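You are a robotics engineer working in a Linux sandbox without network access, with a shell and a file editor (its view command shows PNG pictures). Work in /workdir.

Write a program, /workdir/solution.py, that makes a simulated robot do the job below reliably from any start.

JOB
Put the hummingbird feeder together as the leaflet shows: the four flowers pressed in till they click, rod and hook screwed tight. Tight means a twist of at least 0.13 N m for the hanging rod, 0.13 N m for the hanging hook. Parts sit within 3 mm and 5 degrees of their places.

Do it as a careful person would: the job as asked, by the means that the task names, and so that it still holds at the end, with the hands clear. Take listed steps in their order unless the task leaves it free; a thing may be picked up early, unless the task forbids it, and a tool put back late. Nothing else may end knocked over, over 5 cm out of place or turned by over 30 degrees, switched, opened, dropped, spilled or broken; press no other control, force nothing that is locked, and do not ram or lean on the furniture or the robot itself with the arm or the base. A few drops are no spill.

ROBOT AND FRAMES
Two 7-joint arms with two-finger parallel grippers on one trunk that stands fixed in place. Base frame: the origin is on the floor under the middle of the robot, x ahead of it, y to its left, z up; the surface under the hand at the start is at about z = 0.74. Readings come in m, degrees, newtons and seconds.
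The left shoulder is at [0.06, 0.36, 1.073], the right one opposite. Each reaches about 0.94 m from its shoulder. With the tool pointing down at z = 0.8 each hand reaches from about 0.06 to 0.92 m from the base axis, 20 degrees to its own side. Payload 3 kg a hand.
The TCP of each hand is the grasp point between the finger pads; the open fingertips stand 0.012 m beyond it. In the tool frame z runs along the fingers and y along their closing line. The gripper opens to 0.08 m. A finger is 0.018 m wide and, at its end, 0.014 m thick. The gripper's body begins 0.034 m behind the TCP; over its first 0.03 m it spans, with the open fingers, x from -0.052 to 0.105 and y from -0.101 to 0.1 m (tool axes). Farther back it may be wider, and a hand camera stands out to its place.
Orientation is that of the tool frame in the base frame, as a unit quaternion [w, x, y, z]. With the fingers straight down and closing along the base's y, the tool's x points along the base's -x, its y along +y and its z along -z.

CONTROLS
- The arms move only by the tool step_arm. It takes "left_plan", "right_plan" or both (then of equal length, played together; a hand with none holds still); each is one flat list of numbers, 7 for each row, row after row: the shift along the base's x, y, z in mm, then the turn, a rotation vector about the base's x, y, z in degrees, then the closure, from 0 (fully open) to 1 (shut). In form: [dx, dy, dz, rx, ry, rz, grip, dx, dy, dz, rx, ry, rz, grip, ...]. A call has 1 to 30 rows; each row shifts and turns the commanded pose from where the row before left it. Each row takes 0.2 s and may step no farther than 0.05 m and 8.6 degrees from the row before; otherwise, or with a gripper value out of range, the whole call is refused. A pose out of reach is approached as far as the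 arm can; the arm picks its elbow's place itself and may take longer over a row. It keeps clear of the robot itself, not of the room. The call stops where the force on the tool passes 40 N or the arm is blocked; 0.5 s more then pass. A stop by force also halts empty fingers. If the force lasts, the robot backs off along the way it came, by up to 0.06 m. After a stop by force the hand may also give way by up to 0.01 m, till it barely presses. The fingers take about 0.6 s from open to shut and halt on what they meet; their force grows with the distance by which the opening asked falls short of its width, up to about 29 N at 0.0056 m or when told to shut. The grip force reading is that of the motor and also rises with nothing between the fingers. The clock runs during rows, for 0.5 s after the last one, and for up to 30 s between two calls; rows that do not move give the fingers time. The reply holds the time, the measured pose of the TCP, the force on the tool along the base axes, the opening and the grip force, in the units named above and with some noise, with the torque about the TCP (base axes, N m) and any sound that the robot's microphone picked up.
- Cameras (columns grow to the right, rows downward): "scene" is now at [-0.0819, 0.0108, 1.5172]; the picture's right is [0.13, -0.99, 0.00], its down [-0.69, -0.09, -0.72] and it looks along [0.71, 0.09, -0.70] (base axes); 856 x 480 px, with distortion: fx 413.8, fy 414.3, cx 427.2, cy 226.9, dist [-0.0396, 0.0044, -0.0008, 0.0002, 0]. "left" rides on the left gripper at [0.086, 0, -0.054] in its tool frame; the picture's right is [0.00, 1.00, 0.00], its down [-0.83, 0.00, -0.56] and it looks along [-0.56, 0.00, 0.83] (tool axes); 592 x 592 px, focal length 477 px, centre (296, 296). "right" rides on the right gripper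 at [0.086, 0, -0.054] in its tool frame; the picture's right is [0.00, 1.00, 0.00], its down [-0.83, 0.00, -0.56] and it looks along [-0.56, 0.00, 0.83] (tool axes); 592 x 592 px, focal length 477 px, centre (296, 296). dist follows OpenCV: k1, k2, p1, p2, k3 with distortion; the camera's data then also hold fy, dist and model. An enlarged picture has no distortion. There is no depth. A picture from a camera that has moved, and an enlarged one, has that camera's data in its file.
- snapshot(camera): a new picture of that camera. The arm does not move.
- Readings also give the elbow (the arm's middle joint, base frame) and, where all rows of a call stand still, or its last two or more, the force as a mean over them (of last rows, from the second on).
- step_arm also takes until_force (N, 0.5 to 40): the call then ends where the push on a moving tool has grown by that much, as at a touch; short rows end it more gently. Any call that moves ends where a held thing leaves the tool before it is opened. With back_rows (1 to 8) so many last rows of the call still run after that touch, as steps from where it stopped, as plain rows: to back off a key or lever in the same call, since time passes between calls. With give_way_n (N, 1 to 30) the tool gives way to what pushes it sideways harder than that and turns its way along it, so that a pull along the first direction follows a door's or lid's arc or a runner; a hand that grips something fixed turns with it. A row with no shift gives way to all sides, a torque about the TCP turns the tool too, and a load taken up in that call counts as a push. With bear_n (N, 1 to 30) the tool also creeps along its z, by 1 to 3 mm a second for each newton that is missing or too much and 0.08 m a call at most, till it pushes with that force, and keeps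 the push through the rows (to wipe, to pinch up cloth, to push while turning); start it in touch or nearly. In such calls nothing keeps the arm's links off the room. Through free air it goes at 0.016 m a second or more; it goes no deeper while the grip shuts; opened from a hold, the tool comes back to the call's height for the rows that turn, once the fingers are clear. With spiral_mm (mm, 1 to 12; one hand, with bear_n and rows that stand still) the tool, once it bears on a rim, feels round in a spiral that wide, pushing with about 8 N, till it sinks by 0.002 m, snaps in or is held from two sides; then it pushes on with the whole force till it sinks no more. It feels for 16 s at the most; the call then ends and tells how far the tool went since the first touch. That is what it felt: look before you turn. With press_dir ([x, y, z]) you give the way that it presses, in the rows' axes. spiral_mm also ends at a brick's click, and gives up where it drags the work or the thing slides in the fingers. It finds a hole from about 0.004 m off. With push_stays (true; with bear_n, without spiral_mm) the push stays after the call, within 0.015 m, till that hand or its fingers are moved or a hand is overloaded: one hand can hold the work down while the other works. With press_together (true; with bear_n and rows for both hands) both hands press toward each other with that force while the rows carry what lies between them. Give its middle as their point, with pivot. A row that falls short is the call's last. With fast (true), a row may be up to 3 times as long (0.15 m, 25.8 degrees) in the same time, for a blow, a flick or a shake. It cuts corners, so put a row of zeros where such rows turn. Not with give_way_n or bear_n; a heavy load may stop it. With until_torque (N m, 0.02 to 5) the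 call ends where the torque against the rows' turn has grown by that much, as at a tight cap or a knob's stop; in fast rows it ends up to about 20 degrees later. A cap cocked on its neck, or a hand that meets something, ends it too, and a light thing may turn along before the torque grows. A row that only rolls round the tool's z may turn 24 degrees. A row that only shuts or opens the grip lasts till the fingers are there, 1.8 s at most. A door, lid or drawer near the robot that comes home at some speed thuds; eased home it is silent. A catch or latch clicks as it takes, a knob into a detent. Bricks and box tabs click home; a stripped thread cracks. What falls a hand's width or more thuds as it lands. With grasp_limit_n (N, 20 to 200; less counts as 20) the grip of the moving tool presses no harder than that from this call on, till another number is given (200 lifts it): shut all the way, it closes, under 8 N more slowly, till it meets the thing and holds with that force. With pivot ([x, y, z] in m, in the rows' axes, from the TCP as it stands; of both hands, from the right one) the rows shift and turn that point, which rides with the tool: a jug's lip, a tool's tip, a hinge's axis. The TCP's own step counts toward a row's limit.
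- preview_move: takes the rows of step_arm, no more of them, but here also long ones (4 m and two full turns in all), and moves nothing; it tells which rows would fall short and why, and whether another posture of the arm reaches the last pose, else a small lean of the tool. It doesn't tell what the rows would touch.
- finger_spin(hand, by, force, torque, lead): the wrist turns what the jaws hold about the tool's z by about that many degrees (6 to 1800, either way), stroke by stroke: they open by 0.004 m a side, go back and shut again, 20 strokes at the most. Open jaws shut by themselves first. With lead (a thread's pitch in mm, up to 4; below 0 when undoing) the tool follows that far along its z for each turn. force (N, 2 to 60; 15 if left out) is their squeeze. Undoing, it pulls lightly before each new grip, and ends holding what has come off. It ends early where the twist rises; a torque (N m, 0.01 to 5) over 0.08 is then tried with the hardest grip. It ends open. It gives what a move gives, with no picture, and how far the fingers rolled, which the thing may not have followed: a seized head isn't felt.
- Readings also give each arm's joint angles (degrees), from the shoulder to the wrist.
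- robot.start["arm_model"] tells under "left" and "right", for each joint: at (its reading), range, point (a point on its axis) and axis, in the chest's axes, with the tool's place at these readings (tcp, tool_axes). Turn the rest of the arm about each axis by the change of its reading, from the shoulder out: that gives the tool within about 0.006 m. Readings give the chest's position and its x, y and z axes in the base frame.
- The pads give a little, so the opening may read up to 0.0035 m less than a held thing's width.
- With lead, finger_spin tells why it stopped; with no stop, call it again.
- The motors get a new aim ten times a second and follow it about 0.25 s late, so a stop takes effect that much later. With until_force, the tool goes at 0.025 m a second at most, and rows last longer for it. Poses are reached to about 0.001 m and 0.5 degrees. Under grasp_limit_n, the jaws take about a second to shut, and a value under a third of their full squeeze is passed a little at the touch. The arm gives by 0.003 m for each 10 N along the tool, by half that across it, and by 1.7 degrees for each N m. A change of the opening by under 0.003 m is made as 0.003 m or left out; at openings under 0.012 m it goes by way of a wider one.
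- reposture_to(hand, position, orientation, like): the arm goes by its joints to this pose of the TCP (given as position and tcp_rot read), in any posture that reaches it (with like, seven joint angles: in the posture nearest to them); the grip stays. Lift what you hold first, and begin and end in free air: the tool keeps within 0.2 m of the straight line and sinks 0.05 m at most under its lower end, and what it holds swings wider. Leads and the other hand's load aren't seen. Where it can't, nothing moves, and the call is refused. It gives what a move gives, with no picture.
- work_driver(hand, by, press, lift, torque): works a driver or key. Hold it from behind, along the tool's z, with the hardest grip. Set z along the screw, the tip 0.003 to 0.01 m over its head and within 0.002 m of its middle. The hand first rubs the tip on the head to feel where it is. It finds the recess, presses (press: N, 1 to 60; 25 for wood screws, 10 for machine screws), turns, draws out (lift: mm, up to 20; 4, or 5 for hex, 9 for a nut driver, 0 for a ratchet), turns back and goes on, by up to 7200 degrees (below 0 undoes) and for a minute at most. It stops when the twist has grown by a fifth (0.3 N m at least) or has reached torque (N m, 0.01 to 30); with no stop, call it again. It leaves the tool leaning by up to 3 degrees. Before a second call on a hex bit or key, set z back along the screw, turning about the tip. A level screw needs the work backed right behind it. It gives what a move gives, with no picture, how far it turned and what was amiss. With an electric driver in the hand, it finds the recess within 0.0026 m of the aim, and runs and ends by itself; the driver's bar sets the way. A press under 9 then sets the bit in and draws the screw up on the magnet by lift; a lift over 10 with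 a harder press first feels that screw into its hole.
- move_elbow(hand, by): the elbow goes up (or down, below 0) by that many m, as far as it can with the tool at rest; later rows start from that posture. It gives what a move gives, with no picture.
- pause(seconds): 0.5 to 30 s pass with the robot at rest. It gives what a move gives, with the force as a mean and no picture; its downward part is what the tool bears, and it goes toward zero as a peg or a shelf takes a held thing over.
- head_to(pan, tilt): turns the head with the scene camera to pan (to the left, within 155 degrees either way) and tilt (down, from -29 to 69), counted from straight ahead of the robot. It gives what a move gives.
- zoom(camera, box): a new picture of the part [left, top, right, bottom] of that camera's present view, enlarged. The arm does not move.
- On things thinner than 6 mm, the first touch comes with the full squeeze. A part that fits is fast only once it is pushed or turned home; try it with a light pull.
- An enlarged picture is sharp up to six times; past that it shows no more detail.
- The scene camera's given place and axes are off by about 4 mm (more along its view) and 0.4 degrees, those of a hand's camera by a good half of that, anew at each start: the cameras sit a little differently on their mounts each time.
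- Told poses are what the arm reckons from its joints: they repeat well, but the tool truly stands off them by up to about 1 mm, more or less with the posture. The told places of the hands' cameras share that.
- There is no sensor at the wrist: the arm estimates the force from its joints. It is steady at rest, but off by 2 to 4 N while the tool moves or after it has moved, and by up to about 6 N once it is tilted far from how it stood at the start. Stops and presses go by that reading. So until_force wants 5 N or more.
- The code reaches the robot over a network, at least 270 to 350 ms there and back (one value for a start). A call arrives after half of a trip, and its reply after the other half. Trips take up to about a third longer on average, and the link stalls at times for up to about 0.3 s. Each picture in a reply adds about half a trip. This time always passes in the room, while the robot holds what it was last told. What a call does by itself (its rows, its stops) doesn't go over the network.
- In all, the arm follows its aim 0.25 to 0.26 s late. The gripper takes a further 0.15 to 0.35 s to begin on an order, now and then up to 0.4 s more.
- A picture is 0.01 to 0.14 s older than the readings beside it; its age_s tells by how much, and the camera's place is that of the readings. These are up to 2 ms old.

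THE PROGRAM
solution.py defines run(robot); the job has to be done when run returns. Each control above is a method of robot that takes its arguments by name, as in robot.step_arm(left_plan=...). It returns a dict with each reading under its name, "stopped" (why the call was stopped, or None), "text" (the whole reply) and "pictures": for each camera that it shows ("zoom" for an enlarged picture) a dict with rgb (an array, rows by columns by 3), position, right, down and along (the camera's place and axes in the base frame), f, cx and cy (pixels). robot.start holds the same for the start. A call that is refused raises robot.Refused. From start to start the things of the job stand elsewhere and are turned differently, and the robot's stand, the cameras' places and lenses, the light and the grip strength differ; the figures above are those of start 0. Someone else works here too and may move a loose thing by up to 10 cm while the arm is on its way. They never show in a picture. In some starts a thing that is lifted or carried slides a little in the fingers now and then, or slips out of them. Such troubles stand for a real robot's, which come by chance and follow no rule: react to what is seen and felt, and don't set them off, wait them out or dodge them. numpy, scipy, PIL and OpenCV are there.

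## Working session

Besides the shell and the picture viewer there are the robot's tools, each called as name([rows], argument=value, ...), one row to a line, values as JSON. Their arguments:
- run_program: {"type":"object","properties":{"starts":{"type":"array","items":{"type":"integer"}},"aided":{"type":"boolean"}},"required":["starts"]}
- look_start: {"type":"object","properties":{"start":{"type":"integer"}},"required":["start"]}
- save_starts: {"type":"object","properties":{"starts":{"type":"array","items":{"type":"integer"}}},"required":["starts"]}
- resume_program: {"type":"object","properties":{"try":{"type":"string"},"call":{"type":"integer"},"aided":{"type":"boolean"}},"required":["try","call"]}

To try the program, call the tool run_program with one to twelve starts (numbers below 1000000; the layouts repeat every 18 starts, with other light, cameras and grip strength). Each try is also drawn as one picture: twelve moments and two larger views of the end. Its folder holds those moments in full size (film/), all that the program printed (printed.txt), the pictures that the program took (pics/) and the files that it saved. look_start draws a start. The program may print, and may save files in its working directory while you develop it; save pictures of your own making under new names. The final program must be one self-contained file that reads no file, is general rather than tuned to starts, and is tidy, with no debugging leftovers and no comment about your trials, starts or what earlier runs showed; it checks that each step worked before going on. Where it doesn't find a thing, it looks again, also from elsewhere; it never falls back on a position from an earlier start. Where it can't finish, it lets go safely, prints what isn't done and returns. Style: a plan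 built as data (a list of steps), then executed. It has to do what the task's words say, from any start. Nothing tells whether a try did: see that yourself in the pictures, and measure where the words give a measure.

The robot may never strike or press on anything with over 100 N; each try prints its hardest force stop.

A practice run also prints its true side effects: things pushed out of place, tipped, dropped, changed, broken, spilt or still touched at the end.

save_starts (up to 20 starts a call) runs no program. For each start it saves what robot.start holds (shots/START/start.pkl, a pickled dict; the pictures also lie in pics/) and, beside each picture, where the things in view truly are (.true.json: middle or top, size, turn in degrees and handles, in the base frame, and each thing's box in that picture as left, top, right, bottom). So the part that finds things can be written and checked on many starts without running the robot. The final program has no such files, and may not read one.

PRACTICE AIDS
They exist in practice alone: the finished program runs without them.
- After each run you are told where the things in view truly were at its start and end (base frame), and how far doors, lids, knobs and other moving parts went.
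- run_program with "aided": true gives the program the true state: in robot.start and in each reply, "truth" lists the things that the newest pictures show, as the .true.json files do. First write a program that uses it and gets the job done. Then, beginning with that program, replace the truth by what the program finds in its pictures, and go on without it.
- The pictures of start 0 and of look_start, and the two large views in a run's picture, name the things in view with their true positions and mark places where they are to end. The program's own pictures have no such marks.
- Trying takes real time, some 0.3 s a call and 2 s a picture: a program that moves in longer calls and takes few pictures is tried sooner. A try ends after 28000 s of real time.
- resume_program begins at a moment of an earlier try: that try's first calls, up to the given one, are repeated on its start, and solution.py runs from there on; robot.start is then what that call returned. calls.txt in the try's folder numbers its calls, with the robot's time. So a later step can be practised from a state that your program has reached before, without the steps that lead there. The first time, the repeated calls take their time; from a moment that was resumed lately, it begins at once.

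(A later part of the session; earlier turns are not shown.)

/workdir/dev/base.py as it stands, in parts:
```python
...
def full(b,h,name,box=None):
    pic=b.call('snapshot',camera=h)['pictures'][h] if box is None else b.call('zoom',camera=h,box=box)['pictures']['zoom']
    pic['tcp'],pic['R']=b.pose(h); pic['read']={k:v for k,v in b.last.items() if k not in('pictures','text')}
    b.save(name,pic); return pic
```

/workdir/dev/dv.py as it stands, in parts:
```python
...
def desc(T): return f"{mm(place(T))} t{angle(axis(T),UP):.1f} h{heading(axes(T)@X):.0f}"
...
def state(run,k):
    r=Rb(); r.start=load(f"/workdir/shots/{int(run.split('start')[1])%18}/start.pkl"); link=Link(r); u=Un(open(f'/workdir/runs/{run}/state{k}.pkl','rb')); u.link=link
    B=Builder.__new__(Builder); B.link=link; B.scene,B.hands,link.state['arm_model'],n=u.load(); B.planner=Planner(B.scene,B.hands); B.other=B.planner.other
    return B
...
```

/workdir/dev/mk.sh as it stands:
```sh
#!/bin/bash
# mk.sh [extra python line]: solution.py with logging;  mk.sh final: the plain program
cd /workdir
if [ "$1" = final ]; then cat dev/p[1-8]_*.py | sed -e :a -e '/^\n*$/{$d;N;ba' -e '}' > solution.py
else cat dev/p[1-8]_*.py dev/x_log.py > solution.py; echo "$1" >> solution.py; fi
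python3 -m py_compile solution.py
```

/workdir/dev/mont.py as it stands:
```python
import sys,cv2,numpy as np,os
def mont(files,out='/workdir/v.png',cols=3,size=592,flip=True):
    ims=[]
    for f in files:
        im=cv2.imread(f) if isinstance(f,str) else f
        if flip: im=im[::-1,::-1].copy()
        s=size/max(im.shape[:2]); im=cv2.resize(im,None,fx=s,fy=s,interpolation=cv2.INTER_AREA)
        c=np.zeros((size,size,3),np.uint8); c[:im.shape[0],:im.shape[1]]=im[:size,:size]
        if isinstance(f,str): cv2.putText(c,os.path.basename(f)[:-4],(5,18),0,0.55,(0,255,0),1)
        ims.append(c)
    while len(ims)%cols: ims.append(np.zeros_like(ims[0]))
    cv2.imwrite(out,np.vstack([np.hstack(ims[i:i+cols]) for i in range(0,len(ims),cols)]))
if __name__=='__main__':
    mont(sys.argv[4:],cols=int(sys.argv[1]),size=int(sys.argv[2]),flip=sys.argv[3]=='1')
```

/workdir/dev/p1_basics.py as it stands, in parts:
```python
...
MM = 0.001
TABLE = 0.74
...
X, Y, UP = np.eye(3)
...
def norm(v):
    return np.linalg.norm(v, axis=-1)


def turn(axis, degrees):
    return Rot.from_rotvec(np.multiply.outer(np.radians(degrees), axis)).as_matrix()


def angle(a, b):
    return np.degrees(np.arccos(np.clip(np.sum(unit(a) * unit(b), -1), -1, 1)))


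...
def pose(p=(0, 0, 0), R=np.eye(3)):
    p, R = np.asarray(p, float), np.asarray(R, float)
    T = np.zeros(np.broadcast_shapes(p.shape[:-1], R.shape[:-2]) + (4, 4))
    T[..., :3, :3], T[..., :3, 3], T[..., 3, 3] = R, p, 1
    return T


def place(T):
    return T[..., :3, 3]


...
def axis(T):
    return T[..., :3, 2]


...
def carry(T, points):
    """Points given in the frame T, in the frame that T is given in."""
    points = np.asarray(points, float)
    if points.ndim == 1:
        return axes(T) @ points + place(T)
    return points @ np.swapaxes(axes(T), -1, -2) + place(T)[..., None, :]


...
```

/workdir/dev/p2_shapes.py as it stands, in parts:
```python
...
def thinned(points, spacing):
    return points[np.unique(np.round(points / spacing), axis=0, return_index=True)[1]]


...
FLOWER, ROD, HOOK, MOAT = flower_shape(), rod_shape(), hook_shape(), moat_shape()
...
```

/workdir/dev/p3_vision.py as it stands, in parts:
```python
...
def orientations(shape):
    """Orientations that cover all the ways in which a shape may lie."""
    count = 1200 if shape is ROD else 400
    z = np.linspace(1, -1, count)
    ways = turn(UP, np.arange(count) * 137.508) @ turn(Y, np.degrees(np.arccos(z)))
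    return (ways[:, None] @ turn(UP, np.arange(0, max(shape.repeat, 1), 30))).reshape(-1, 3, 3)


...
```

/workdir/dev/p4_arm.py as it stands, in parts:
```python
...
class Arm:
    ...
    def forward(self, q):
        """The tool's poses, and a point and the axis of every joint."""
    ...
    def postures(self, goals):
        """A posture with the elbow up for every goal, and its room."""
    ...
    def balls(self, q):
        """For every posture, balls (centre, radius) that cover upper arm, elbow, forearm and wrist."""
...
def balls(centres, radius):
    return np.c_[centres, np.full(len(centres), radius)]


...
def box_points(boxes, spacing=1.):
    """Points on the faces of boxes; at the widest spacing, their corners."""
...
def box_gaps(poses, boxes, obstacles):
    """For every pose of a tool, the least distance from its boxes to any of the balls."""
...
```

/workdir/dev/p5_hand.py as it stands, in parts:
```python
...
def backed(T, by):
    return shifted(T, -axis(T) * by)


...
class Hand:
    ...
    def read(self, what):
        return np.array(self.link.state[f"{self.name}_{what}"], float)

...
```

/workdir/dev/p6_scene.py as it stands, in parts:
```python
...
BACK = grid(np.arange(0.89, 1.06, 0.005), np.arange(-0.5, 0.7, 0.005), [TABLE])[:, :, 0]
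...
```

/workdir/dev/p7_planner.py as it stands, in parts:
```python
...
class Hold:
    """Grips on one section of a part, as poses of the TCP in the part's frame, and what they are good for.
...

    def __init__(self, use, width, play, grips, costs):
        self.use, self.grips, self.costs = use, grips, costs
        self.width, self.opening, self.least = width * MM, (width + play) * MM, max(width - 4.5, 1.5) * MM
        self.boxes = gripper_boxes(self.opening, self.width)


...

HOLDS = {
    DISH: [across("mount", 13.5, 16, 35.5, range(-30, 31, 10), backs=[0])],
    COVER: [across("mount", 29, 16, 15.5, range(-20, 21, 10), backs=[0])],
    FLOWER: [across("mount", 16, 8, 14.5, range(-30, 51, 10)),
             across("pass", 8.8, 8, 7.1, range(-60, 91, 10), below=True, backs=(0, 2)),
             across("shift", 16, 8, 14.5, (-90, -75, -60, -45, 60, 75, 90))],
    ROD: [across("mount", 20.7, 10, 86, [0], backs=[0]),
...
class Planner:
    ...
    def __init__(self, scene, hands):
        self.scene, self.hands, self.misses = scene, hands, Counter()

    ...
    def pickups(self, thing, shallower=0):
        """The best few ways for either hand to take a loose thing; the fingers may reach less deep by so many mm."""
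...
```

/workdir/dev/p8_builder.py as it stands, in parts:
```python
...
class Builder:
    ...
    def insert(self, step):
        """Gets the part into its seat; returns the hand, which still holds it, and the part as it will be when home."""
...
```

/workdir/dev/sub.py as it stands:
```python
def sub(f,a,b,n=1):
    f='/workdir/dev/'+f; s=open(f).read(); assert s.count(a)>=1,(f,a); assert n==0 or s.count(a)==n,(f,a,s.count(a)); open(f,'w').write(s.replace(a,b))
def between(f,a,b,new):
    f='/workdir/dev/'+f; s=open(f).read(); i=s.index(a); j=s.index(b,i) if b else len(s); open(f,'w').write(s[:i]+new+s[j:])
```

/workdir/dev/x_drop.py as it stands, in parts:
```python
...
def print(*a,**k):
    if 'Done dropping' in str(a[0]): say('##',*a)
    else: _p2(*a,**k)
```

run_program(starts=[4,9,10,11,12,13,14,15,16,17])

```text
start 4: the program ran to its end; ended at 1157 s after 724 calls; force stops 0; side effects: none; picture: runs/055_start4/film.png
truly, at the start (base frame, m): nectar dish middle [0.76, 0.075, 0.772], turned 5.0 degrees; feeder cover middle [0.664, 0.35, 0.752], turned -50.0 degrees; ant moat middle [0.858, -0.061, 0.752], turned -67.0 degrees; feeder flower middle [0.642, -0.017, 0.751], turned 129.0 degrees; feeder flower middle [0.727, -0.061, 0.759], turned -154.0 degrees; feeder flower middle [0.637, -0.108, 0.751], turned 112.0 degrees; feeder flower middle [0.672, -0.186, 0.759], turned -118.0 degrees; hanging rod middle [0.767, -0.135, 0.812], turned -90.0 degrees; hanging hook middle [0.776, -0.23, 0.759], turned -78.0 degrees; feeder parts board middle [0.735, -0.135, 0.753], turned -90.0 degrees
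truly, at the end (base frame, m): feeder cover middle [0.566, 0.147, 0.78], turned 84.0 degrees; ant moat middle [0.566, 0.147, 0.898], turned 125.0 degrees; feeder flower middle [0.618, 0.142, 0.781], turned 145.0 degrees; feeder flower middle [0.514, 0.152, 0.781], turned 23.0 degrees; feeder flower middle [0.571, 0.199, 0.781], turned 39.0 degrees; feeder flower middle [0.561, 0.095, 0.781], turned -20.0 degrees; hanging rod middle [0.566, 0.147, 0.856], turned -102.0 degrees; hanging hook middle [0.566, 0.147, 0.941], turned 57.0 degrees

start 9: the program ran to its end; ended at 1294 s after 780 calls; force stops 0; side effects: none; picture: runs/055_start9/film.png
truly, at the start (base frame, m): nectar dish middle [0.813, 0.115, 0.772], turned -20.0 degrees; feeder cover middle [0.672, 0.374, 0.752], turned 79.0 degrees; ant moat middle [0.856, -0.13, 0.752], turned -7.0 degrees; feeder flower middle [0.673, -0.26, 0.751], turned 156.0 degrees; feeder flower middle [0.605, -0.132, 0.751], turned 52.0 degrees; feeder flower middle [0.786, -0.21, 0.759], turned -17.0 degrees; feeder flower middle [0.638, -0.035, 0.751], turned -38.0 degrees; hanging rod middle [0.767, -0.135, 0.812], turned -90.0 degrees; hanging hook middle [0.807, -0.263, 0.748], turned 78.0 degrees; feeder parts board middle [0.735, -0.135, 0.753], turned -90.0 degrees
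truly, at the end (base frame, m): feeder cover middle [0.577, 0.152, 0.78], turned 86.0 degrees; ant moat middle [0.576, 0.152, 0.898], turned 103.0 degrees; feeder flower middle [0.525, 0.155, 0.781], turned 10.0 degrees; feeder flower middle [0.574, 0.1, 0.781], turned 116.0 degrees; feeder flower middle [0.629, 0.149, 0.781], turned 58.0 degrees; feeder flower middle [0.58, 0.204, 0.781], turned 86.0 degrees; hanging rod middle [0.577, 0.152, 0.856], turned 177.0 degrees; hanging hook middle [0.577, 0.152, 0.941], turned -46.0 degrees
[  29   35.0] set the dish out: the dish is not where it should be
[ 246  375.3] press in flower 3: the flower slipped out of the right hand

start 10: the program ran to its end; ended at 1167 s after 721 calls; force stops 0; side effects: none; picture: runs/055_start10/film.png
truly, at the start (base frame, m): nectar dish middle [0.796, 0.116, 0.772], turned -179.0 degrees; feeder cover middle [0.654, 0.348, 0.752], turned 19.0 degrees; ant moat middle [0.869, -0.105, 0.752], turned 119.0 degrees; feeder flower middle [0.647, 0.042, 0.751], turned -97.0 degrees; feeder flower middle [0.657, -0.011, 0.765], turned 175.0 degrees; feeder flower middle [0.789, -0.164, 0.759], turned 44.0 degrees; feeder flower middle [0.681, -0.21, 0.751], turned 50.0 degrees; hanging rod middle [0.767, -0.085, 0.812], turned -90.0 degrees; hanging hook middle [0.639, -0.078, 0.75], turned 178.0 degrees; feeder parts board middle [0.735, -0.085, 0.753], turned -90.0 degrees
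truly, at the end (base frame, m): feeder cover middle [0.562, 0.169, 0.78], turned 14.0 degrees; ant moat middle [0.562, 0.168, 0.898], turned -151.0 degrees; feeder flower middle [0.549, 0.219, 0.781], turned 148.0 degrees; feeder flower middle [0.612, 0.182, 0.781], turned 179.0 degrees; feeder flower middle [0.512, 0.156, 0.781], turned 90.0 degrees; feeder flower middle [0.575, 0.118, 0.781], turned 120.0 degrees; hanging rod middle [0.562, 0.169, 0.856], turned -156.0 degrees; hanging hook middle [0.562, 0.169, 0.941], turned 142.0 degrees

start 11: the program ran to its end; ended at 1239 s after 722 calls; force stops 0; side effects: none; picture: runs/055_start11/film.png
truly, at the start (base frame, m): nectar dish middle [0.766, 0.155, 0.772], turned -93.0 degrees; feeder cover middle [0.64, 0.352, 0.752], turned -87.0 degrees; ant moat middle [0.85, -0.014, 0.752], turned -136.0 degrees; feeder flower middle [0.667, -0.11, 0.759], turned 178.0 degrees; feeder flower middle [0.637, -0.163, 0.751], turned -38.0 degrees; feeder flower middle [0.863, -0.144, 0.751], turned 176.0 degrees; feeder flower middle [0.703, -0.234, 0.751], turned -105.0 degrees; hanging rod middle [0.767, -0.085, 0.812], turned -90.0 degrees; hanging hook middle [0.824, -0.2, 0.754], turned -121.0 degrees; feeder parts board middle [0.735, -0.085, 0.753], turned -90.0 degrees
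truly, at the end (base frame, m): feeder cover middle [0.566, 0.144, 0.78], turned -175.0 degrees; ant moat middle [0.566, 0.143, 0.898], turned -54.0 degrees; feeder flower middle [0.562, 0.196, 0.781], turned -129.0 degrees; feeder flower middle [0.57, 0.092, 0.781], turned -50.0 degrees; feeder flower middle [0.618, 0.148, 0.781], turned 110.0 degrees; feeder flower middle [0.514, 0.14, 0.781], turned -25.0 degrees; hanging rod middle [0.566, 0.144, 0.857], turned -132.0 degrees; hanging hook middle [0.566, 0.144, 0.941], turned -126.0 degrees

start 12: the program ran to its end; ended at 1276 s after 791 calls; force stops 0; side effects: none; picture: runs/055_start12/film.png
truly, at the start (base frame, m): nectar dish middle [0.771, 0.203, 0.772], turned 89.0 degrees; feeder cover middle [0.632, 0.452, 0.752], turned 116.0 degrees; ant moat middle [0.855, -0.015, 0.752], turned -9.0 degrees; feeder flower middle [0.685, 0.069, 0.765], turned 63.0 degrees; feeder flower middle [0.603, -0.036, 0.751], turned -43.0 degrees; feeder flower middle [0.766, 0.072, 0.765], turned -29.0 degrees; feeder flower middle [0.68, -0.203, 0.753], turned 40.0 degrees; hanging rod middle [0.767, -0.035, 0.812], turned -90.0 degrees; hanging hook middle [0.828, -0.121, 0.753], turned -159.0 degrees; feeder parts board middle [0.735, -0.035, 0.753], turned -90.0 degrees
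truly, at the end (base frame, m): feeder cover middle [0.568, 0.199, 0.78], turned 49.0 degrees; ant moat middle [0.569, 0.199, 0.898], turned -33.0 degrees; feeder flower middle [0.534, 0.159, 0.781], turned 20.0 degrees; feeder flower middle [0.608, 0.165, 0.781], turned -100.0 degrees; feeder flower middle [0.529, 0.233, 0.781], turned 125.0 degrees; feeder flower middle [0.602, 0.238, 0.781], turned 169.0 degrees; hanging rod middle [0.568, 0.199, 0.856], turned 59.0 degrees; hanging hook middle [0.568, 0.199, 0.941], turned 65.0 degrees
[ 532  852.1] slip the ant moat onto the rod: the moat is not where it should be

start 13: the program ran to its end; ended at 1207 s after 699 calls; force stops 0; side effects: none; picture: runs/055_start13/film.png
truly, at the start (base frame, m): nectar dish middle [0.745, 0.145, 0.772], turned -90.0 degrees; feeder cover middle [0.688, 0.354, 0.752], turned 7.0 degrees; ant moat middle [0.773, -0.024, 0.76], turned -92.0 degrees; feeder flower middle [0.693, 0.072, 0.751], turned -147.0 degrees; feeder flower middle [0.831, -0.215, 0.751], turned -51.0 degrees; feeder flower middle [0.64, -0.091, 0.751], turned 13.0 degrees; feeder flower middle [0.661, -0.149, 0.765], turned -106.0 degrees; hanging rod middle [0.771, -0.085, 0.812], turned -92.0 degrees; hanging hook middle [0.78, 0.036, 0.754], turned 31.0 degrees; feeder parts board middle [0.739, -0.084, 0.753], turned -92.0 degrees
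truly, at the end (base frame, m): feeder cover middle [0.56, 0.191, 0.78], turned -120.0 degrees; ant moat middle [0.56, 0.19, 0.899], turned 22.0 degrees; feeder flower middle [0.605, 0.165, 0.781], turned -75.0 degrees; feeder flower middle [0.515, 0.217, 0.781], turned 180.0 degrees; feeder flower middle [0.534, 0.146, 0.781], turned -121.0 degrees; feeder flower middle [0.586, 0.236, 0.781], turned 44.0 degrees; hanging rod middle [0.56, 0.19, 0.857], turned -104.0 degrees; hanging hook middle [0.56, 0.19, 0.941], turned -135.0 degrees

start 14: the program ran to its end; ended at 843 s after 526 calls; force stops 0; side effects: none; picture: runs/055_start14/film.png
truly, at the start (base frame, m): nectar dish middle [0.839, 0.178, 0.772], turned -96.0 degrees; feeder cover middle [0.666, 0.464, 0.752], turned -32.0 degrees; ant moat middle [0.817, 0.027, 0.76], turned -90.0 degrees; feeder flower middle [0.687, 0.075, 0.751], turned 127.0 degrees; feeder flower middle [0.805, -0.196, 0.751], turned -58.0 degrees; feeder flower middle [0.656, -0.061, 0.751], turned 152.0 degrees; feeder flower middle [0.774, -0.078, 0.759], turned -44.0 degrees; hanging rod middle [0.817, -0.035, 0.812], turned -90.0 degrees; hanging hook middle [0.721, -0.015, 0.778], turned 45.0 degrees; feeder parts board middle [0.785, -0.035, 0.753], turned -90.0 degrees
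truly, at the end (base frame, m): nectar dish middle [0.605, 0.178, 0.772], turned 141.0 degrees; feeder cover middle [0.606, 0.178, 0.78], turned -105.0 degrees; ant moat middle [0.817, 0.027, 0.76], turned -90.0 degrees; feeder flower middle [0.656, 0.165, 0.781], turned 76.0 degrees; feeder flower middle [0.592, 0.128, 0.781], turned -1.0 degrees; feeder flower middle [0.619, 0.229, 0.781], turned -16.0 degrees; feeder flower middle [0.978, -0.008, 0.751], turned 157.0 degrees; hanging rod middle [0.817, -0.035, 0.812], turned -90.0 degrees; hanging hook middle [0.721, -0.015, 0.778], turned 45.0 degrees
[ 247  418.1] press in flower 4: no flower is in sight and within reach
[ 268  435.4] press in flower 4: no flower is in sight and within reach
[ 299  487.8] press in flower 4: no flower is in sight and within reach
[ 338  549.9] press in flower 4: no flower is in sight and within reach
[ 371  597.1] press in flower 4: no flower is in sight and within reach
[ 404  647.2] press in flower 4: no flower is in sight and within reach
[ 447  705.7] press in flower 4: no flower is in sight and within reach
[ 484  772.6] press in flower 4: no flower is in sight and within reach
[ 523  830.7] press in flower 4: no flower is in sight and within reach
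[ 523  830.7] Not done: press in flower 4; make sure that every flower has clicked; screw the rod on; slip the ant moat onto the rod; screw the hook on

start 15: the program ran to its end; ended at 853 s after 567 calls; force stops 0; side effects: none; picture: runs/055_start15/film.png
truly, at the start (base frame, m): nectar dish middle [0.816, 0.179, 0.772], turned -90.0 degrees; feeder cover middle [0.674, 0.412, 0.752], turned -98.0 degrees; ant moat middle [0.767, -0.023, 0.76], turned -90.0 degrees; feeder flower middle [0.696, -0.059, 0.762], turned -65.0 degrees; feeder flower middle [0.831, -0.176, 0.751], turned 164.0 degrees; feeder flower middle [0.636, -0.146, 0.751], turned -30.0 degrees; feeder flower middle [0.717, -0.243, 0.751], turned -79.0 degrees; hanging rod middle [0.767, -0.085, 0.812], turned -90.0 degrees; hanging hook middle [0.767, -0.153, 0.778], turned -90.0 degrees; feeder parts board middle [0.735, -0.085, 0.753], turned -90.0 degrees
truly, at the end (base frame, m): nectar dish middle [0.561, 0.15, 0.772], turned -15.0 degrees; feeder cover middle [0.561, 0.15, 0.78], turned -166.0 degrees; ant moat middle [0.767, -0.023, 0.76], turned -90.0 degrees; feeder flower middle [0.612, 0.162, 0.781], turned -137.0 degrees; feeder flower middle [0.923, -0.116, 0.753], turned -100.0 degrees; feeder flower middle [0.511, 0.138, 0.781], turned 75.0 degrees; feeder flower middle [0.574, 0.099, 0.781], turned -122.0 degrees; hanging rod middle [0.767, -0.085, 0.812], turned -90.0 degrees; hanging hook middle [0.767, -0.153, 0.778], turned -90.0 degrees
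[ 212  332.4] press in flower 3: the flower is not where it should be
[ 274  434.0] press in flower 4: no flower is in sight and within reach
[ 295  452.9] press in flower 4: no flower is in sight and within reach
[ 332  510.4] press in flower 4: no flower is in sight and within reach
[ 363  554.2] press in flower 4: no flower is in sight and within reach
[ 398  604.4] press in flower 4: no flower is in sight and within reach
[ 432  653.7] press in flower 4: no flower is in sight and within reach
[ 483  724.0] press in flower 4: no flower is in sight and within reach
[ 522  780.5] press in flower 4: no flower is in sight and within reach
[ 565  840.4] press in flower 4: no flower is in sight and within reach
[ 565  840.4] Not done: press in flower 4; make sure that every flower has clicked; screw the rod on; slip the ant moat onto the rod; screw the hook on

start 16: the program ran to its end; ended at 1319 s after 799 calls; force stops 0; side effects: none; picture: runs/055_start16/film.png
truly, at the start (base frame, m): nectar dish middle [0.743, 0.128, 0.772], turned -86.0 degrees; feeder cover middle [0.69, 0.356, 0.752], turned -114.0 degrees; ant moat middle [0.767, -0.023, 0.76], turned -90.0 degrees; feeder flower middle [0.667, 0.008, 0.759], turned 162.0 degrees; feeder flower middle [0.64, -0.085, 0.751], turned -59.0 degrees; feeder flower middle [0.608, -0.135, 0.751], turned 130.0 degrees; feeder flower middle [0.639, -0.208, 0.751], turned 12.0 degrees; hanging rod middle [0.767, -0.085, 0.812], turned -90.0 degrees; hanging hook middle [0.733, -0.16, 0.756], turned -9.0 degrees; feeder parts board middle [0.735, -0.085, 0.753], turned -90.0 degrees
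truly, at the end (base frame, m): feeder cover middle [0.557, 0.152, 0.78], turned -89.0 degrees; ant moat middle [0.557, 0.152, 0.898], turned 55.0 degrees; feeder flower middle [0.558, 0.1, 0.781], turned 47.0 degrees; feeder flower middle [0.609, 0.153, 0.781], turned -29.0 degrees; feeder flower middle [0.556, 0.204, 0.781], turned 46.0 degrees; feeder flower middle [0.505, 0.151, 0.781], turned 120.0 degrees; hanging rod middle [0.557, 0.152, 0.856], turned -102.0 degrees; hanging hook middle [0.557, 0.152, 0.941], turned 148.0 degrees
[  93  127.7] put the cover on the dish: the cover slipped out of the left hand
[ 154  222.4] press in flower 1: the flower slipped out of the left hand

start 17: the program ran to its end; ended at 1300 s after 820 calls; force stops 0; side effects: none; picture: runs/055_start17/film.png
truly, at the start (base frame, m): nectar dish middle [0.806, 0.071, 0.772], turned -167.0 degrees; feeder cover middle [0.674, 0.361, 0.752], turned -20.0 degrees; ant moat middle [0.767, -0.123, 0.76], turned -90.0 degrees; feeder flower middle [0.771, -0.233, 0.759], turned 132.0 degrees; feeder flower middle [0.634, -0.153, 0.751], turned 80.0 degrees; feeder flower middle [0.662, -0.266, 0.76], turned -164.0 degrees; feeder flower middle [0.721, -0.06, 0.751], turned 169.0 degrees; hanging rod middle [0.767, -0.185, 0.812], turned -90.0 degrees; hanging hook middle [0.741, -0.314, 0.748], turned 87.0 degrees; feeder parts board middle [0.735, -0.185, 0.753], turned -90.0 degrees
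truly, at the end (base frame, m): feeder cover middle [0.581, 0.091, 0.78], turned -64.0 degrees; ant moat middle [0.58, 0.091, 0.898], turned 149.0 degrees; feeder flower middle [0.558, 0.138, 0.781], turned 145.0 degrees; feeder flower middle [0.628, 0.113, 0.781], turned 99.0 degrees; feeder flower middle [0.534, 0.068, 0.781], turned 9.0 degrees; feeder flower middle [0.603, 0.044, 0.781], turned -169.0 degrees; hanging rod middle [0.581, 0.091, 0.856], turned -124.0 degrees; hanging hook middle [0.581, 0.091, 0.941], turned -66.0 degrees
[  95  129.6] put the cover on the dish: the cover slipped out of the left hand
[ 394  605.0] screw the rod on: the rod is not where it should be
```

```bash
cd /workdir; for s in 14 15; do grep "DROP\|add flower\|pickup\|=====\|sight.*flower.* 0\.[0-3]" runs/055_start$s/log.txt | sed -n '/===== 3/,$p' | cut -c1-130 | head -26; echo; done
```

```text
[ 130  208.0] ===== 3 press in flower 2
[ 130  208.0]  pickup  -> right mount hold0 cost 2.7 [767.2, -78.3, 750.3] t41.4 h-9
[ 140  226.8]  sight right flower v1s1 0.96 moved(tool) [-0.3, 0.3, 0.3] 1.5deg [766.3, -79.4, 798.9] t41.9 h-10
[ 142  230.9]  DROP [758.1, -75.1, 808.3] t46.9 h11
[ 170  260.1]  add flower -> [806.9, -193.9, 763.1] t179.1 h152
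[ 172  260.1]  add flower -> [657.0, -60.1, 763.1] t179.3 h-57
[ 176  260.1]  add flower -> [979.7, -6.4, 763.1] t179.2 h67
[ 178  260.1]  pickup  -> right pass hold1 cost 6.3 [657.0, -60.1, 763.1] t179.3 h-57
[ 181  289.9]  sight right flower v1s5 1.00 moved(tool) [0.0, -1.3, 0.0] 0.5deg [655.9, -60.8, 763.0] t179.2 h-58
[ 187  300.3]  sight right flower v1s1 1.00 moved(tool) [0.3, -0.1, 0.1] 0.5deg [655.2, -60.5, 812.4] t179.7 h-58
[ 213  351.4] ===== 4 press in flower 3
[ 213  351.4]  pickup  -> right pass hold1 cost 7.2 [806.9, -193.9, 763.1] t179.1 h152
[ 223  371.6]  sight right flower v1s1 0.93 moved(tool) [-0.4, 0.0, 0.5] 0.7deg [805.6, -194.6, 811.6] t179.5 h152
[ 247  418.1] ===== 5 press in flower 4
[ 247  418.1]  pickup  -> None
[ 266  435.4]  add flower -> [980.8, -6.0, 763.1] t179.0 h-53
[ 268  435.4]  pickup  -> None
[ 299  487.8]  add flower -> [981.2, -7.0, 763.1] t179.3 h-53
[ 299  487.8]  pickup  -> None
[ 338  549.9]  add flower -> [981.0, -6.9, 763.1] t178.9 h66
[ 338  549.9]  pickup  -> None
[ 371  597.1]  add flower -> [979.0, -7.3, 763.1] t179.2 h-53
[ 371  597.1]  pickup  -> None
[ 404  647.2]  add flower -> [980.8, -8.2, 763.2] t178.6 h-173
[ 404  647.2]  pickup  -> None
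[ 445  705.7]  add flower -> [978.6, -6.5, 763.1] t179.4 h7

[ 134  208.9] ===== 3 press in flower 2
[ 134  208.9]  pickup  -> right mount hold0 cost 1.9 [832.1, -175.6, 740.1] t1.5 h134
[ 138  219.1]  sight right flower v1s5 0.94 moved(tool) [-0.7, 0.1, -0.3] 1.6deg [831.1, -175.6, 740.4] t0.4 h134
[ 146  233.9]  DROP [819.3, -150.5, 795.4] t17.3 h129
[ 164  253.0]  add flower -> [697.7, -60.3, 749.1] t3.3 h145
[ 182  270.5]  add flower -> [920.9, -108.0, 760.9] t125.0 h131
[ 184  270.5]  add flower -> [717.9, -243.7, 763.1] t178.7 h71
[ 186  270.5]  pickup  -> left mount hold0 cost 2.6 [697.7, -60.3, 749.1] t3.3 h145
[ 195  298.2]  sight left flower v1s1 0.95 moved(tool) [-0.7, 0.1, 0.5] 1.2deg [695.7, -59.5, 800.0] t1.0 h146
[ 208  321.8] ===== 4 press in flower 3
[ 208  321.8]  pickup  -> right pass hold1 cost 6.7 [717.9, -243.7, 763.1] t178.7 h71
[ 212  332.4]  sight right flower v1s5 0.00 moved(tool) [-0.1, -3.9, -0.0] 0.0deg [715.1, -246.3, 763.1] t178.7 h71
[ 236  354.9]  add flower -> [921.7, -108.2, 760.9] t125.1 h131
[ 238  354.9]  add flower -> [640.1, -284.1, 763.1] t179.2 h-43
[ 240  354.9]  pickup  -> right pass hold1 cost 6.5 [640.1, -284.1, 763.1] t179.2 h-43
[ 243  376.2]  sight right flower v1s5 0.99 moved(tool) [1.4, 0.2, -0.7] 0.6deg [639.1, -284.0, 764.2] t179.8 h-43
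[ 249  386.4]  sight right flower v1s1 0.99 moved(tool) [-0.2, 0.1, 0.9] 2.1deg [638.6, -284.9, 812.8] t178.1 h-42
[ 274  434.0] ===== 5 press in flower 4
[ 274  434.0]  pickup  -> None
[ 293  452.9]  add flower -> [919.8, -107.7, 760.9] t124.7 h131
[ 295  452.9]  pickup  -> None
[ 332  510.4]  add flower -> [920.1, -107.5, 760.8] t124.3 h131
[ 332  510.4]  pickup  -> None
[ 361  554.2]  add flower -> [922.2, -105.7, 760.8] t124.5 h131
[ 363  554.2]  pickup  -> None
[ 396  604.4]  add flower -> [920.5, -109.2, 760.8] t123.3 h52
```

View /workdir/runs/055_start15/film.png

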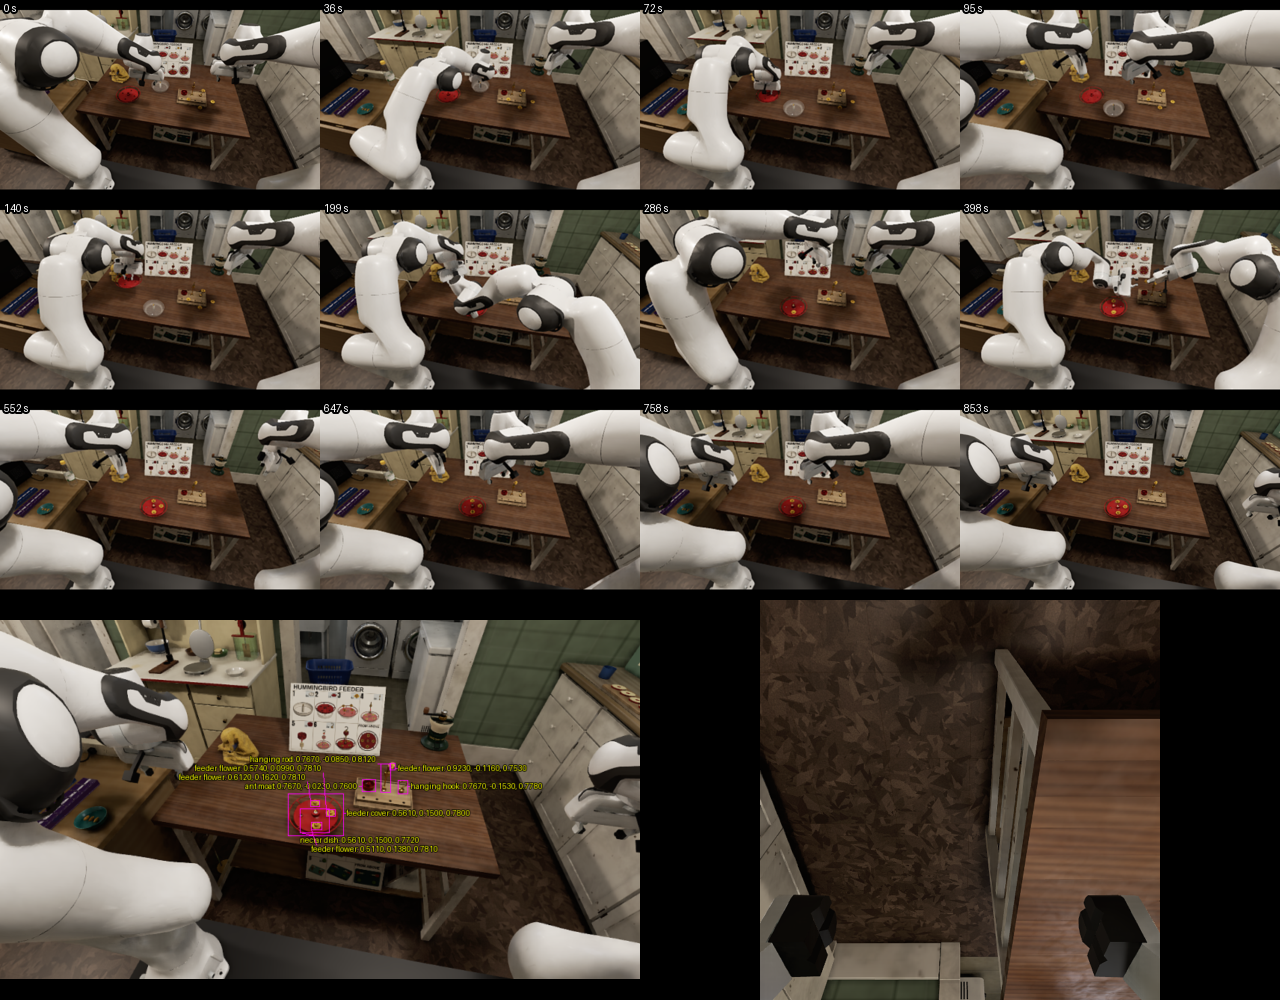

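```bash
cd /workdir/dev; export OMP_NUM_THREADS=1 OPENBLAS_NUM_THREADS=1; cat > /tmp/far.py <<'E'
import sys; sys.path.insert(0,"/workdir/dev")
from dv import *
B=state('055_start15',5); sc=B.scene
th=[t for t in sc.loose if t.shape is FLOWER][0]; print(desc(th.pose),axis(th.pose))
obstacles=sc.obstacles(th.middle,but=th); own=balls(thinned(th.cloud,3*MM),0)
for hold in HOLDS[FLOWER]:
    poses=th.pose@hold.grips; ok=angle(axis(poses),-UP)<78; poses=poses[ok]
    if not len(poses): continue
    room=sc.room(poses,hold.boxes)>.5*MM; table=carry(poses,box_points(hold.boxes,.08))[...,2].min(1)>TABLE+.5*MM; free=box_gaps(poses,hold.boxes,obstacles)>.75*MM
    for h in B.hands:
        st=norm(place(backed(poses,.207))-h.arm.points[0]); reach=h.arm.postures(poses)[1]>3
        print(hold.use,h.name,len(poses),'table',table.sum(),'room',room.sum(),'free',free.sum(),'reach',reach.sum(),'r+t',(reach&table).sum(),'r+room',(reach&room).sum(),'all',(reach&room&free).sum(),'min stretch on table',st[table].min().round(3) if table.any() else None,'max reached',st[reach].max().round(3) if reach.any() else None)
free=ndimage.minimum_filter(np.cumprod(sc.bare,0).sum(0),9); print(np.round(np.interp(np.arange(-.4,.6,.05),BACK[0,:,1],BACK[0,0,0]+.005*free),2))
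# statistics over resting poses
rng=np.random.default_rng(0)
for x in (.86,.89,.92,.95):
  out=[]
  for tilt,z in ((0,0),(41.5,2.3),(125,20.9),(180,23.1)):
    n=0
    for k in range(12):
        B=state(f'050_start{72+k}',5); sc=B.scene; th=[t for t in sc.loose if t.shape is FLOWER][0]
        th.pose=pose([x,rng.uniform(-.3,-.05),TABLE+z*MM],turn(UP,rng.uniform(0,360))@turn(Y,tilt)@turn(UP,30))
        n+=any(B.planner.pickups(th,s) for s in (0,2.6))
    out.append(n)
  print(x,out)
E
python3 /tmp/far.py
```

```text
[921.7, -108.2, 760.9] t125.1 h131 [ 0.413  -0.7057 -0.5757]
mount left 9 table 0 room 0 free 9 reach 0 r+t 0 r+room 0 all 0 min stretch on table None max reached None
mount right 9 table 0 room 0 free 9 reach 0 r+t 0 r+room 0 all 0 min stretch on table None max reached None
pass left 550 table 126 room 84 free 270 reach 0 r+t 0 r+room 0 all 0 min stretch on table 0.857 max reached None
pass right 550 table 126 room 84 free 270 reach 3 r+t 0 r+room 0 all 0 min stretch on table 0.798 max reached 0.763
shift left 144 table 0 room 0 free 114 reach 0 r+t 0 r+room 0 all 0 min stretch on table None max reached None
shift right 144 table 0 room 0 free 114 reach 0 r+t 0 r+room 0 all 0 min stretch on table None max reached None
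[1.06 1.06 1.06 1.06 1.06 1.06 1.06 1.   1.   0.99 0.99 0.98 0.98 0.98 0.97 0.97 1.06 1.06 0.89 0.89]
0.86 [10, 7, 11, 11]
0.89 [11, 9, 10, 12]
0.92 [9, 6, 4, 6]
0.95 [3, 0, 2, 4]
```

```bash
cd /workdir; export OMP_NUM_THREADS=1 OPENBLAS_NUM_THREADS=1; python3 - <<'E'
exec(open('dev/sub.py').read())
sub('p7_planner.py','''    def __init__(self, use, width, play, grips, costs):
        self.use, self.grips, self.costs = use, grips, costs
        self.width, self.opening, self.least = width * MM, (width + play) * MM, max(width - 4.5, 1.5) * MM
''','''    def __init__(self, use, width, play, grips, costs, give=4.5):
        self.use, self.grips, self.costs = use, grips, costs
        self.width, self.opening, self.least = width * MM, (width + play) * MM, max(width - give, 1.5) * MM
''')
sub('p7_planner.py','''HOLDS = {
''','''def scoop():
    """The last resort for a flower: the jaws close round all of it from any side, and it settles in them as it will."""
    grips = backed(pose(FLOWER.middle, orientations(HOOK)), 7 * MM)
    return Hold("shift", 33, 8, grips, np.full(len(grips), 12.), give=26)


HOLDS = {
''')
sub('p7_planner.py','''(-90, -75, -60, -45, 60, 75, 90))],''','''(-90, -75, -60, -45, 60, 75, 90)), scoop()],''')
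E
cd dev; python3 /tmp/far.py | tail -7; cd ..; grep -n "=====\|no flower" runs/055_start15/log.txt | sed -n 6,8p; dev/mk.sh "LIMIT=2500; RESUME=('/workdir/runs/055_start15',5); STOP=5"
```

```text
shift left 1908 table 195 room 129 free 1329 reach 0 r+t 0 r+room 0 all 0 min stretch on table 0.86 max reached None
shift right 1908 table 195 room 129 free 1329 reach 0 r+t 0 r+room 0 all 0 min stretch on table 0.753 max reached None
[1.06 1.06 1.06 1.06 1.06 1.06 1.06 1.   1.   0.99 0.99 0.98 0.98 0.98 0.97 0.97 1.06 1.06 0.89 0.89]
0.86 [10, 9, 12, 11]
0.89 [11, 10, 10, 12]
0.92 [9, 6, 5, 6]
0.95 [3, 1, 4, 4]
171:[ 274  434.0] ===== 5 press in flower 4
173:[ 274  434.0] ## press in flower 4: no flower is in sight and within reach
189:[ 295  452.9] ## press in flower 4: no flower is in sight and within reach
```

resume_program(try="055_start15", call=274)

```text
start 15: the program ran to its end; ended at 839 s after 271 calls; force stops 0; side effects: none; picture: runs/056_start15/film.png
truly, at the start (base frame, m): nectar dish middle [0.816, 0.179, 0.772], turned -90.0 degrees; feeder cover middle [0.674, 0.412, 0.752], turned -98.0 degrees; ant moat middle [0.767, -0.023, 0.76], turned -90.0 degrees; feeder flower middle [0.696, -0.059, 0.762], turned -65.0 degrees; feeder flower middle [0.831, -0.176, 0.751], turned 164.0 degrees; feeder flower middle [0.636, -0.146, 0.751], turned -30.0 degrees; feeder flower middle [0.717, -0.243, 0.751], turned -79.0 degrees; hanging rod middle [0.767, -0.085, 0.812], turned -90.0 degrees; hanging hook middle [0.767, -0.153, 0.778], turned -90.0 degrees; feeder parts board middle [0.735, -0.085, 0.753], turned -90.0 degrees
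truly, at the end (base frame, m): nectar dish middle [0.561, 0.209, 0.772], turned -16.0 degrees; feeder cover middle [0.561, 0.209, 0.78], turned -166.0 degrees; ant moat middle [0.767, -0.023, 0.76], turned -90.0 degrees; feeder flower middle [0.612, 0.222, 0.781], turned -137.0 degrees; feeder flower middle [0.923, -0.116, 0.753], turned -100.0 degrees; feeder flower middle [0.511, 0.197, 0.781], turned 75.0 degrees; feeder flower middle [0.574, 0.159, 0.781], turned -122.0 degrees; hanging rod middle [0.767, -0.085, 0.812], turned -90.0 degrees; hanging hook middle [0.767, -0.153, 0.778], turned -90.0 degrees; feeder parts board middle [0.735, -0.085, 0.753], turned -90.0 degrees
[ 275  435.4] press in flower 4: no flower is in sight and within reach
[ 298  458.5] press in flower 4: no flower is in sight and within reach
[ 335  517.9] press in flower 4: no flower is in sight and within reach
[ 366  566.0] press in flower 4: no flower is in sight and within reach
[ 397  611.5] press in flower 4: no flower is in sight and within reach
[ 428  659.4] press in flower 4: no flower is in sight and within reach
[ 471  719.2] press in flower 4: no flower is in sight and within reach
[ 508  776.2] press in flower 4: no flower is in sight and within reach
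[ 545  829.6] press in flower 4: no flower is in sight and within reach
```

```bash
cd /workdir/dev; export OMP_NUM_THREADS=1 OPENBLAS_NUM_THREADS=1; cat > /tmp/far2.py <<'E'
import sys; sys.path.insert(0,"/workdir/dev")
from dv import *
B=state('055_start15',5); h=B.hands[1]; a=h.arm; print(a.low,a.high); 
rng=np.random.default_rng(0)
q=rng.uniform(a.low,a.high,(1500000,7)); q[:,0]=rng.uniform(0,35,len(q)); q[:,1]=rng.uniform(30,100,len(q)); q[:,2]=rng.uniform(-30,30,len(q)); q[:,3]=rng.uniform(a.low[3],70,len(q)); q[:,4]=rng.uniform(-40,40,len(q)); q[:,5]=rng.uniform(a.low[5],80,len(q))
T=np.concatenate([a.forward(c)[0] for c in np.array_split(q,15)]); r=norm((place(T)-a.points[0])[:,:2]); tilt=angle(axis(T),-UP); ok=np.abs(place(T)[:,2]-.758)<.004
for t in (0,10,20,30,40,50,60,70):
    k=ok&(np.abs(tilt-t)<5); i=np.flatnonzero(k)[np.argmax(r[k])]; k2=k&(q[:,3]>28)&(q[:,5]>11)
    print(t,r[i].round(3),q[i].round(),'with my limits',r[k2].max().round(3))
print(norm((np.array([.923,-.116,0])-a.points[0])[:2]))
E
python3 /tmp/far2.py
```

```text
[-164.  -99. -164.    6. -164.  -33. -209.] [164.  99. 164. 174. 164. 179. 119.]
0 0.814 [21. 87. -9. 23. 10. 65.  9.] with my limits 0.812
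10 0.843 [  23.   88.  -12.   25.   16.   54. -144.] with my limits 0.842
20 0.867 [ 16.  86.   7.  31.  -7.  38. -98.] with my limits 0.867
30 0.883 [  28.   92.   -9.   24.   17.   29. -149.] with my limits 0.881
40 0.891 [ 25.  94.   7.  25.  -6.  17. 106.] with my limits 0.89
50 0.891 [  20.   97.   27.   26.    1.   10. -146.] with my limits 0.891
60 0.89 [  25.   97.  -26.   25.  -19.    7. -144.] with my limits 0.887
70 0.875 [ 21.  98.   6.  31.  -0. -15. -29.] with my limits 0.762
0.8969539676036894
```

```bash
cd /workdir; cp dev/bak7/p7_planner.py dev/; diff -q dev/bak7/p8_builder.py dev/p8_builder.py; dev/mk.sh final; grep -c "" solution.py; grep -n "scoop\|development\|pickle\|open(" solution.py; grep -n "shallower" solution.py | head -3; md5sum solution.py; cp solution.py dev/final_a.py
```

```text
1984
1236:    def pickups(self, thing, shallower=0):
1240:            grips = backed(hold.grips, shallower * MM)
1255:        for shallower in (0, 1.3, 2.6):
bce4583790b5813a64c8346de6e1fa33  solution.py
```

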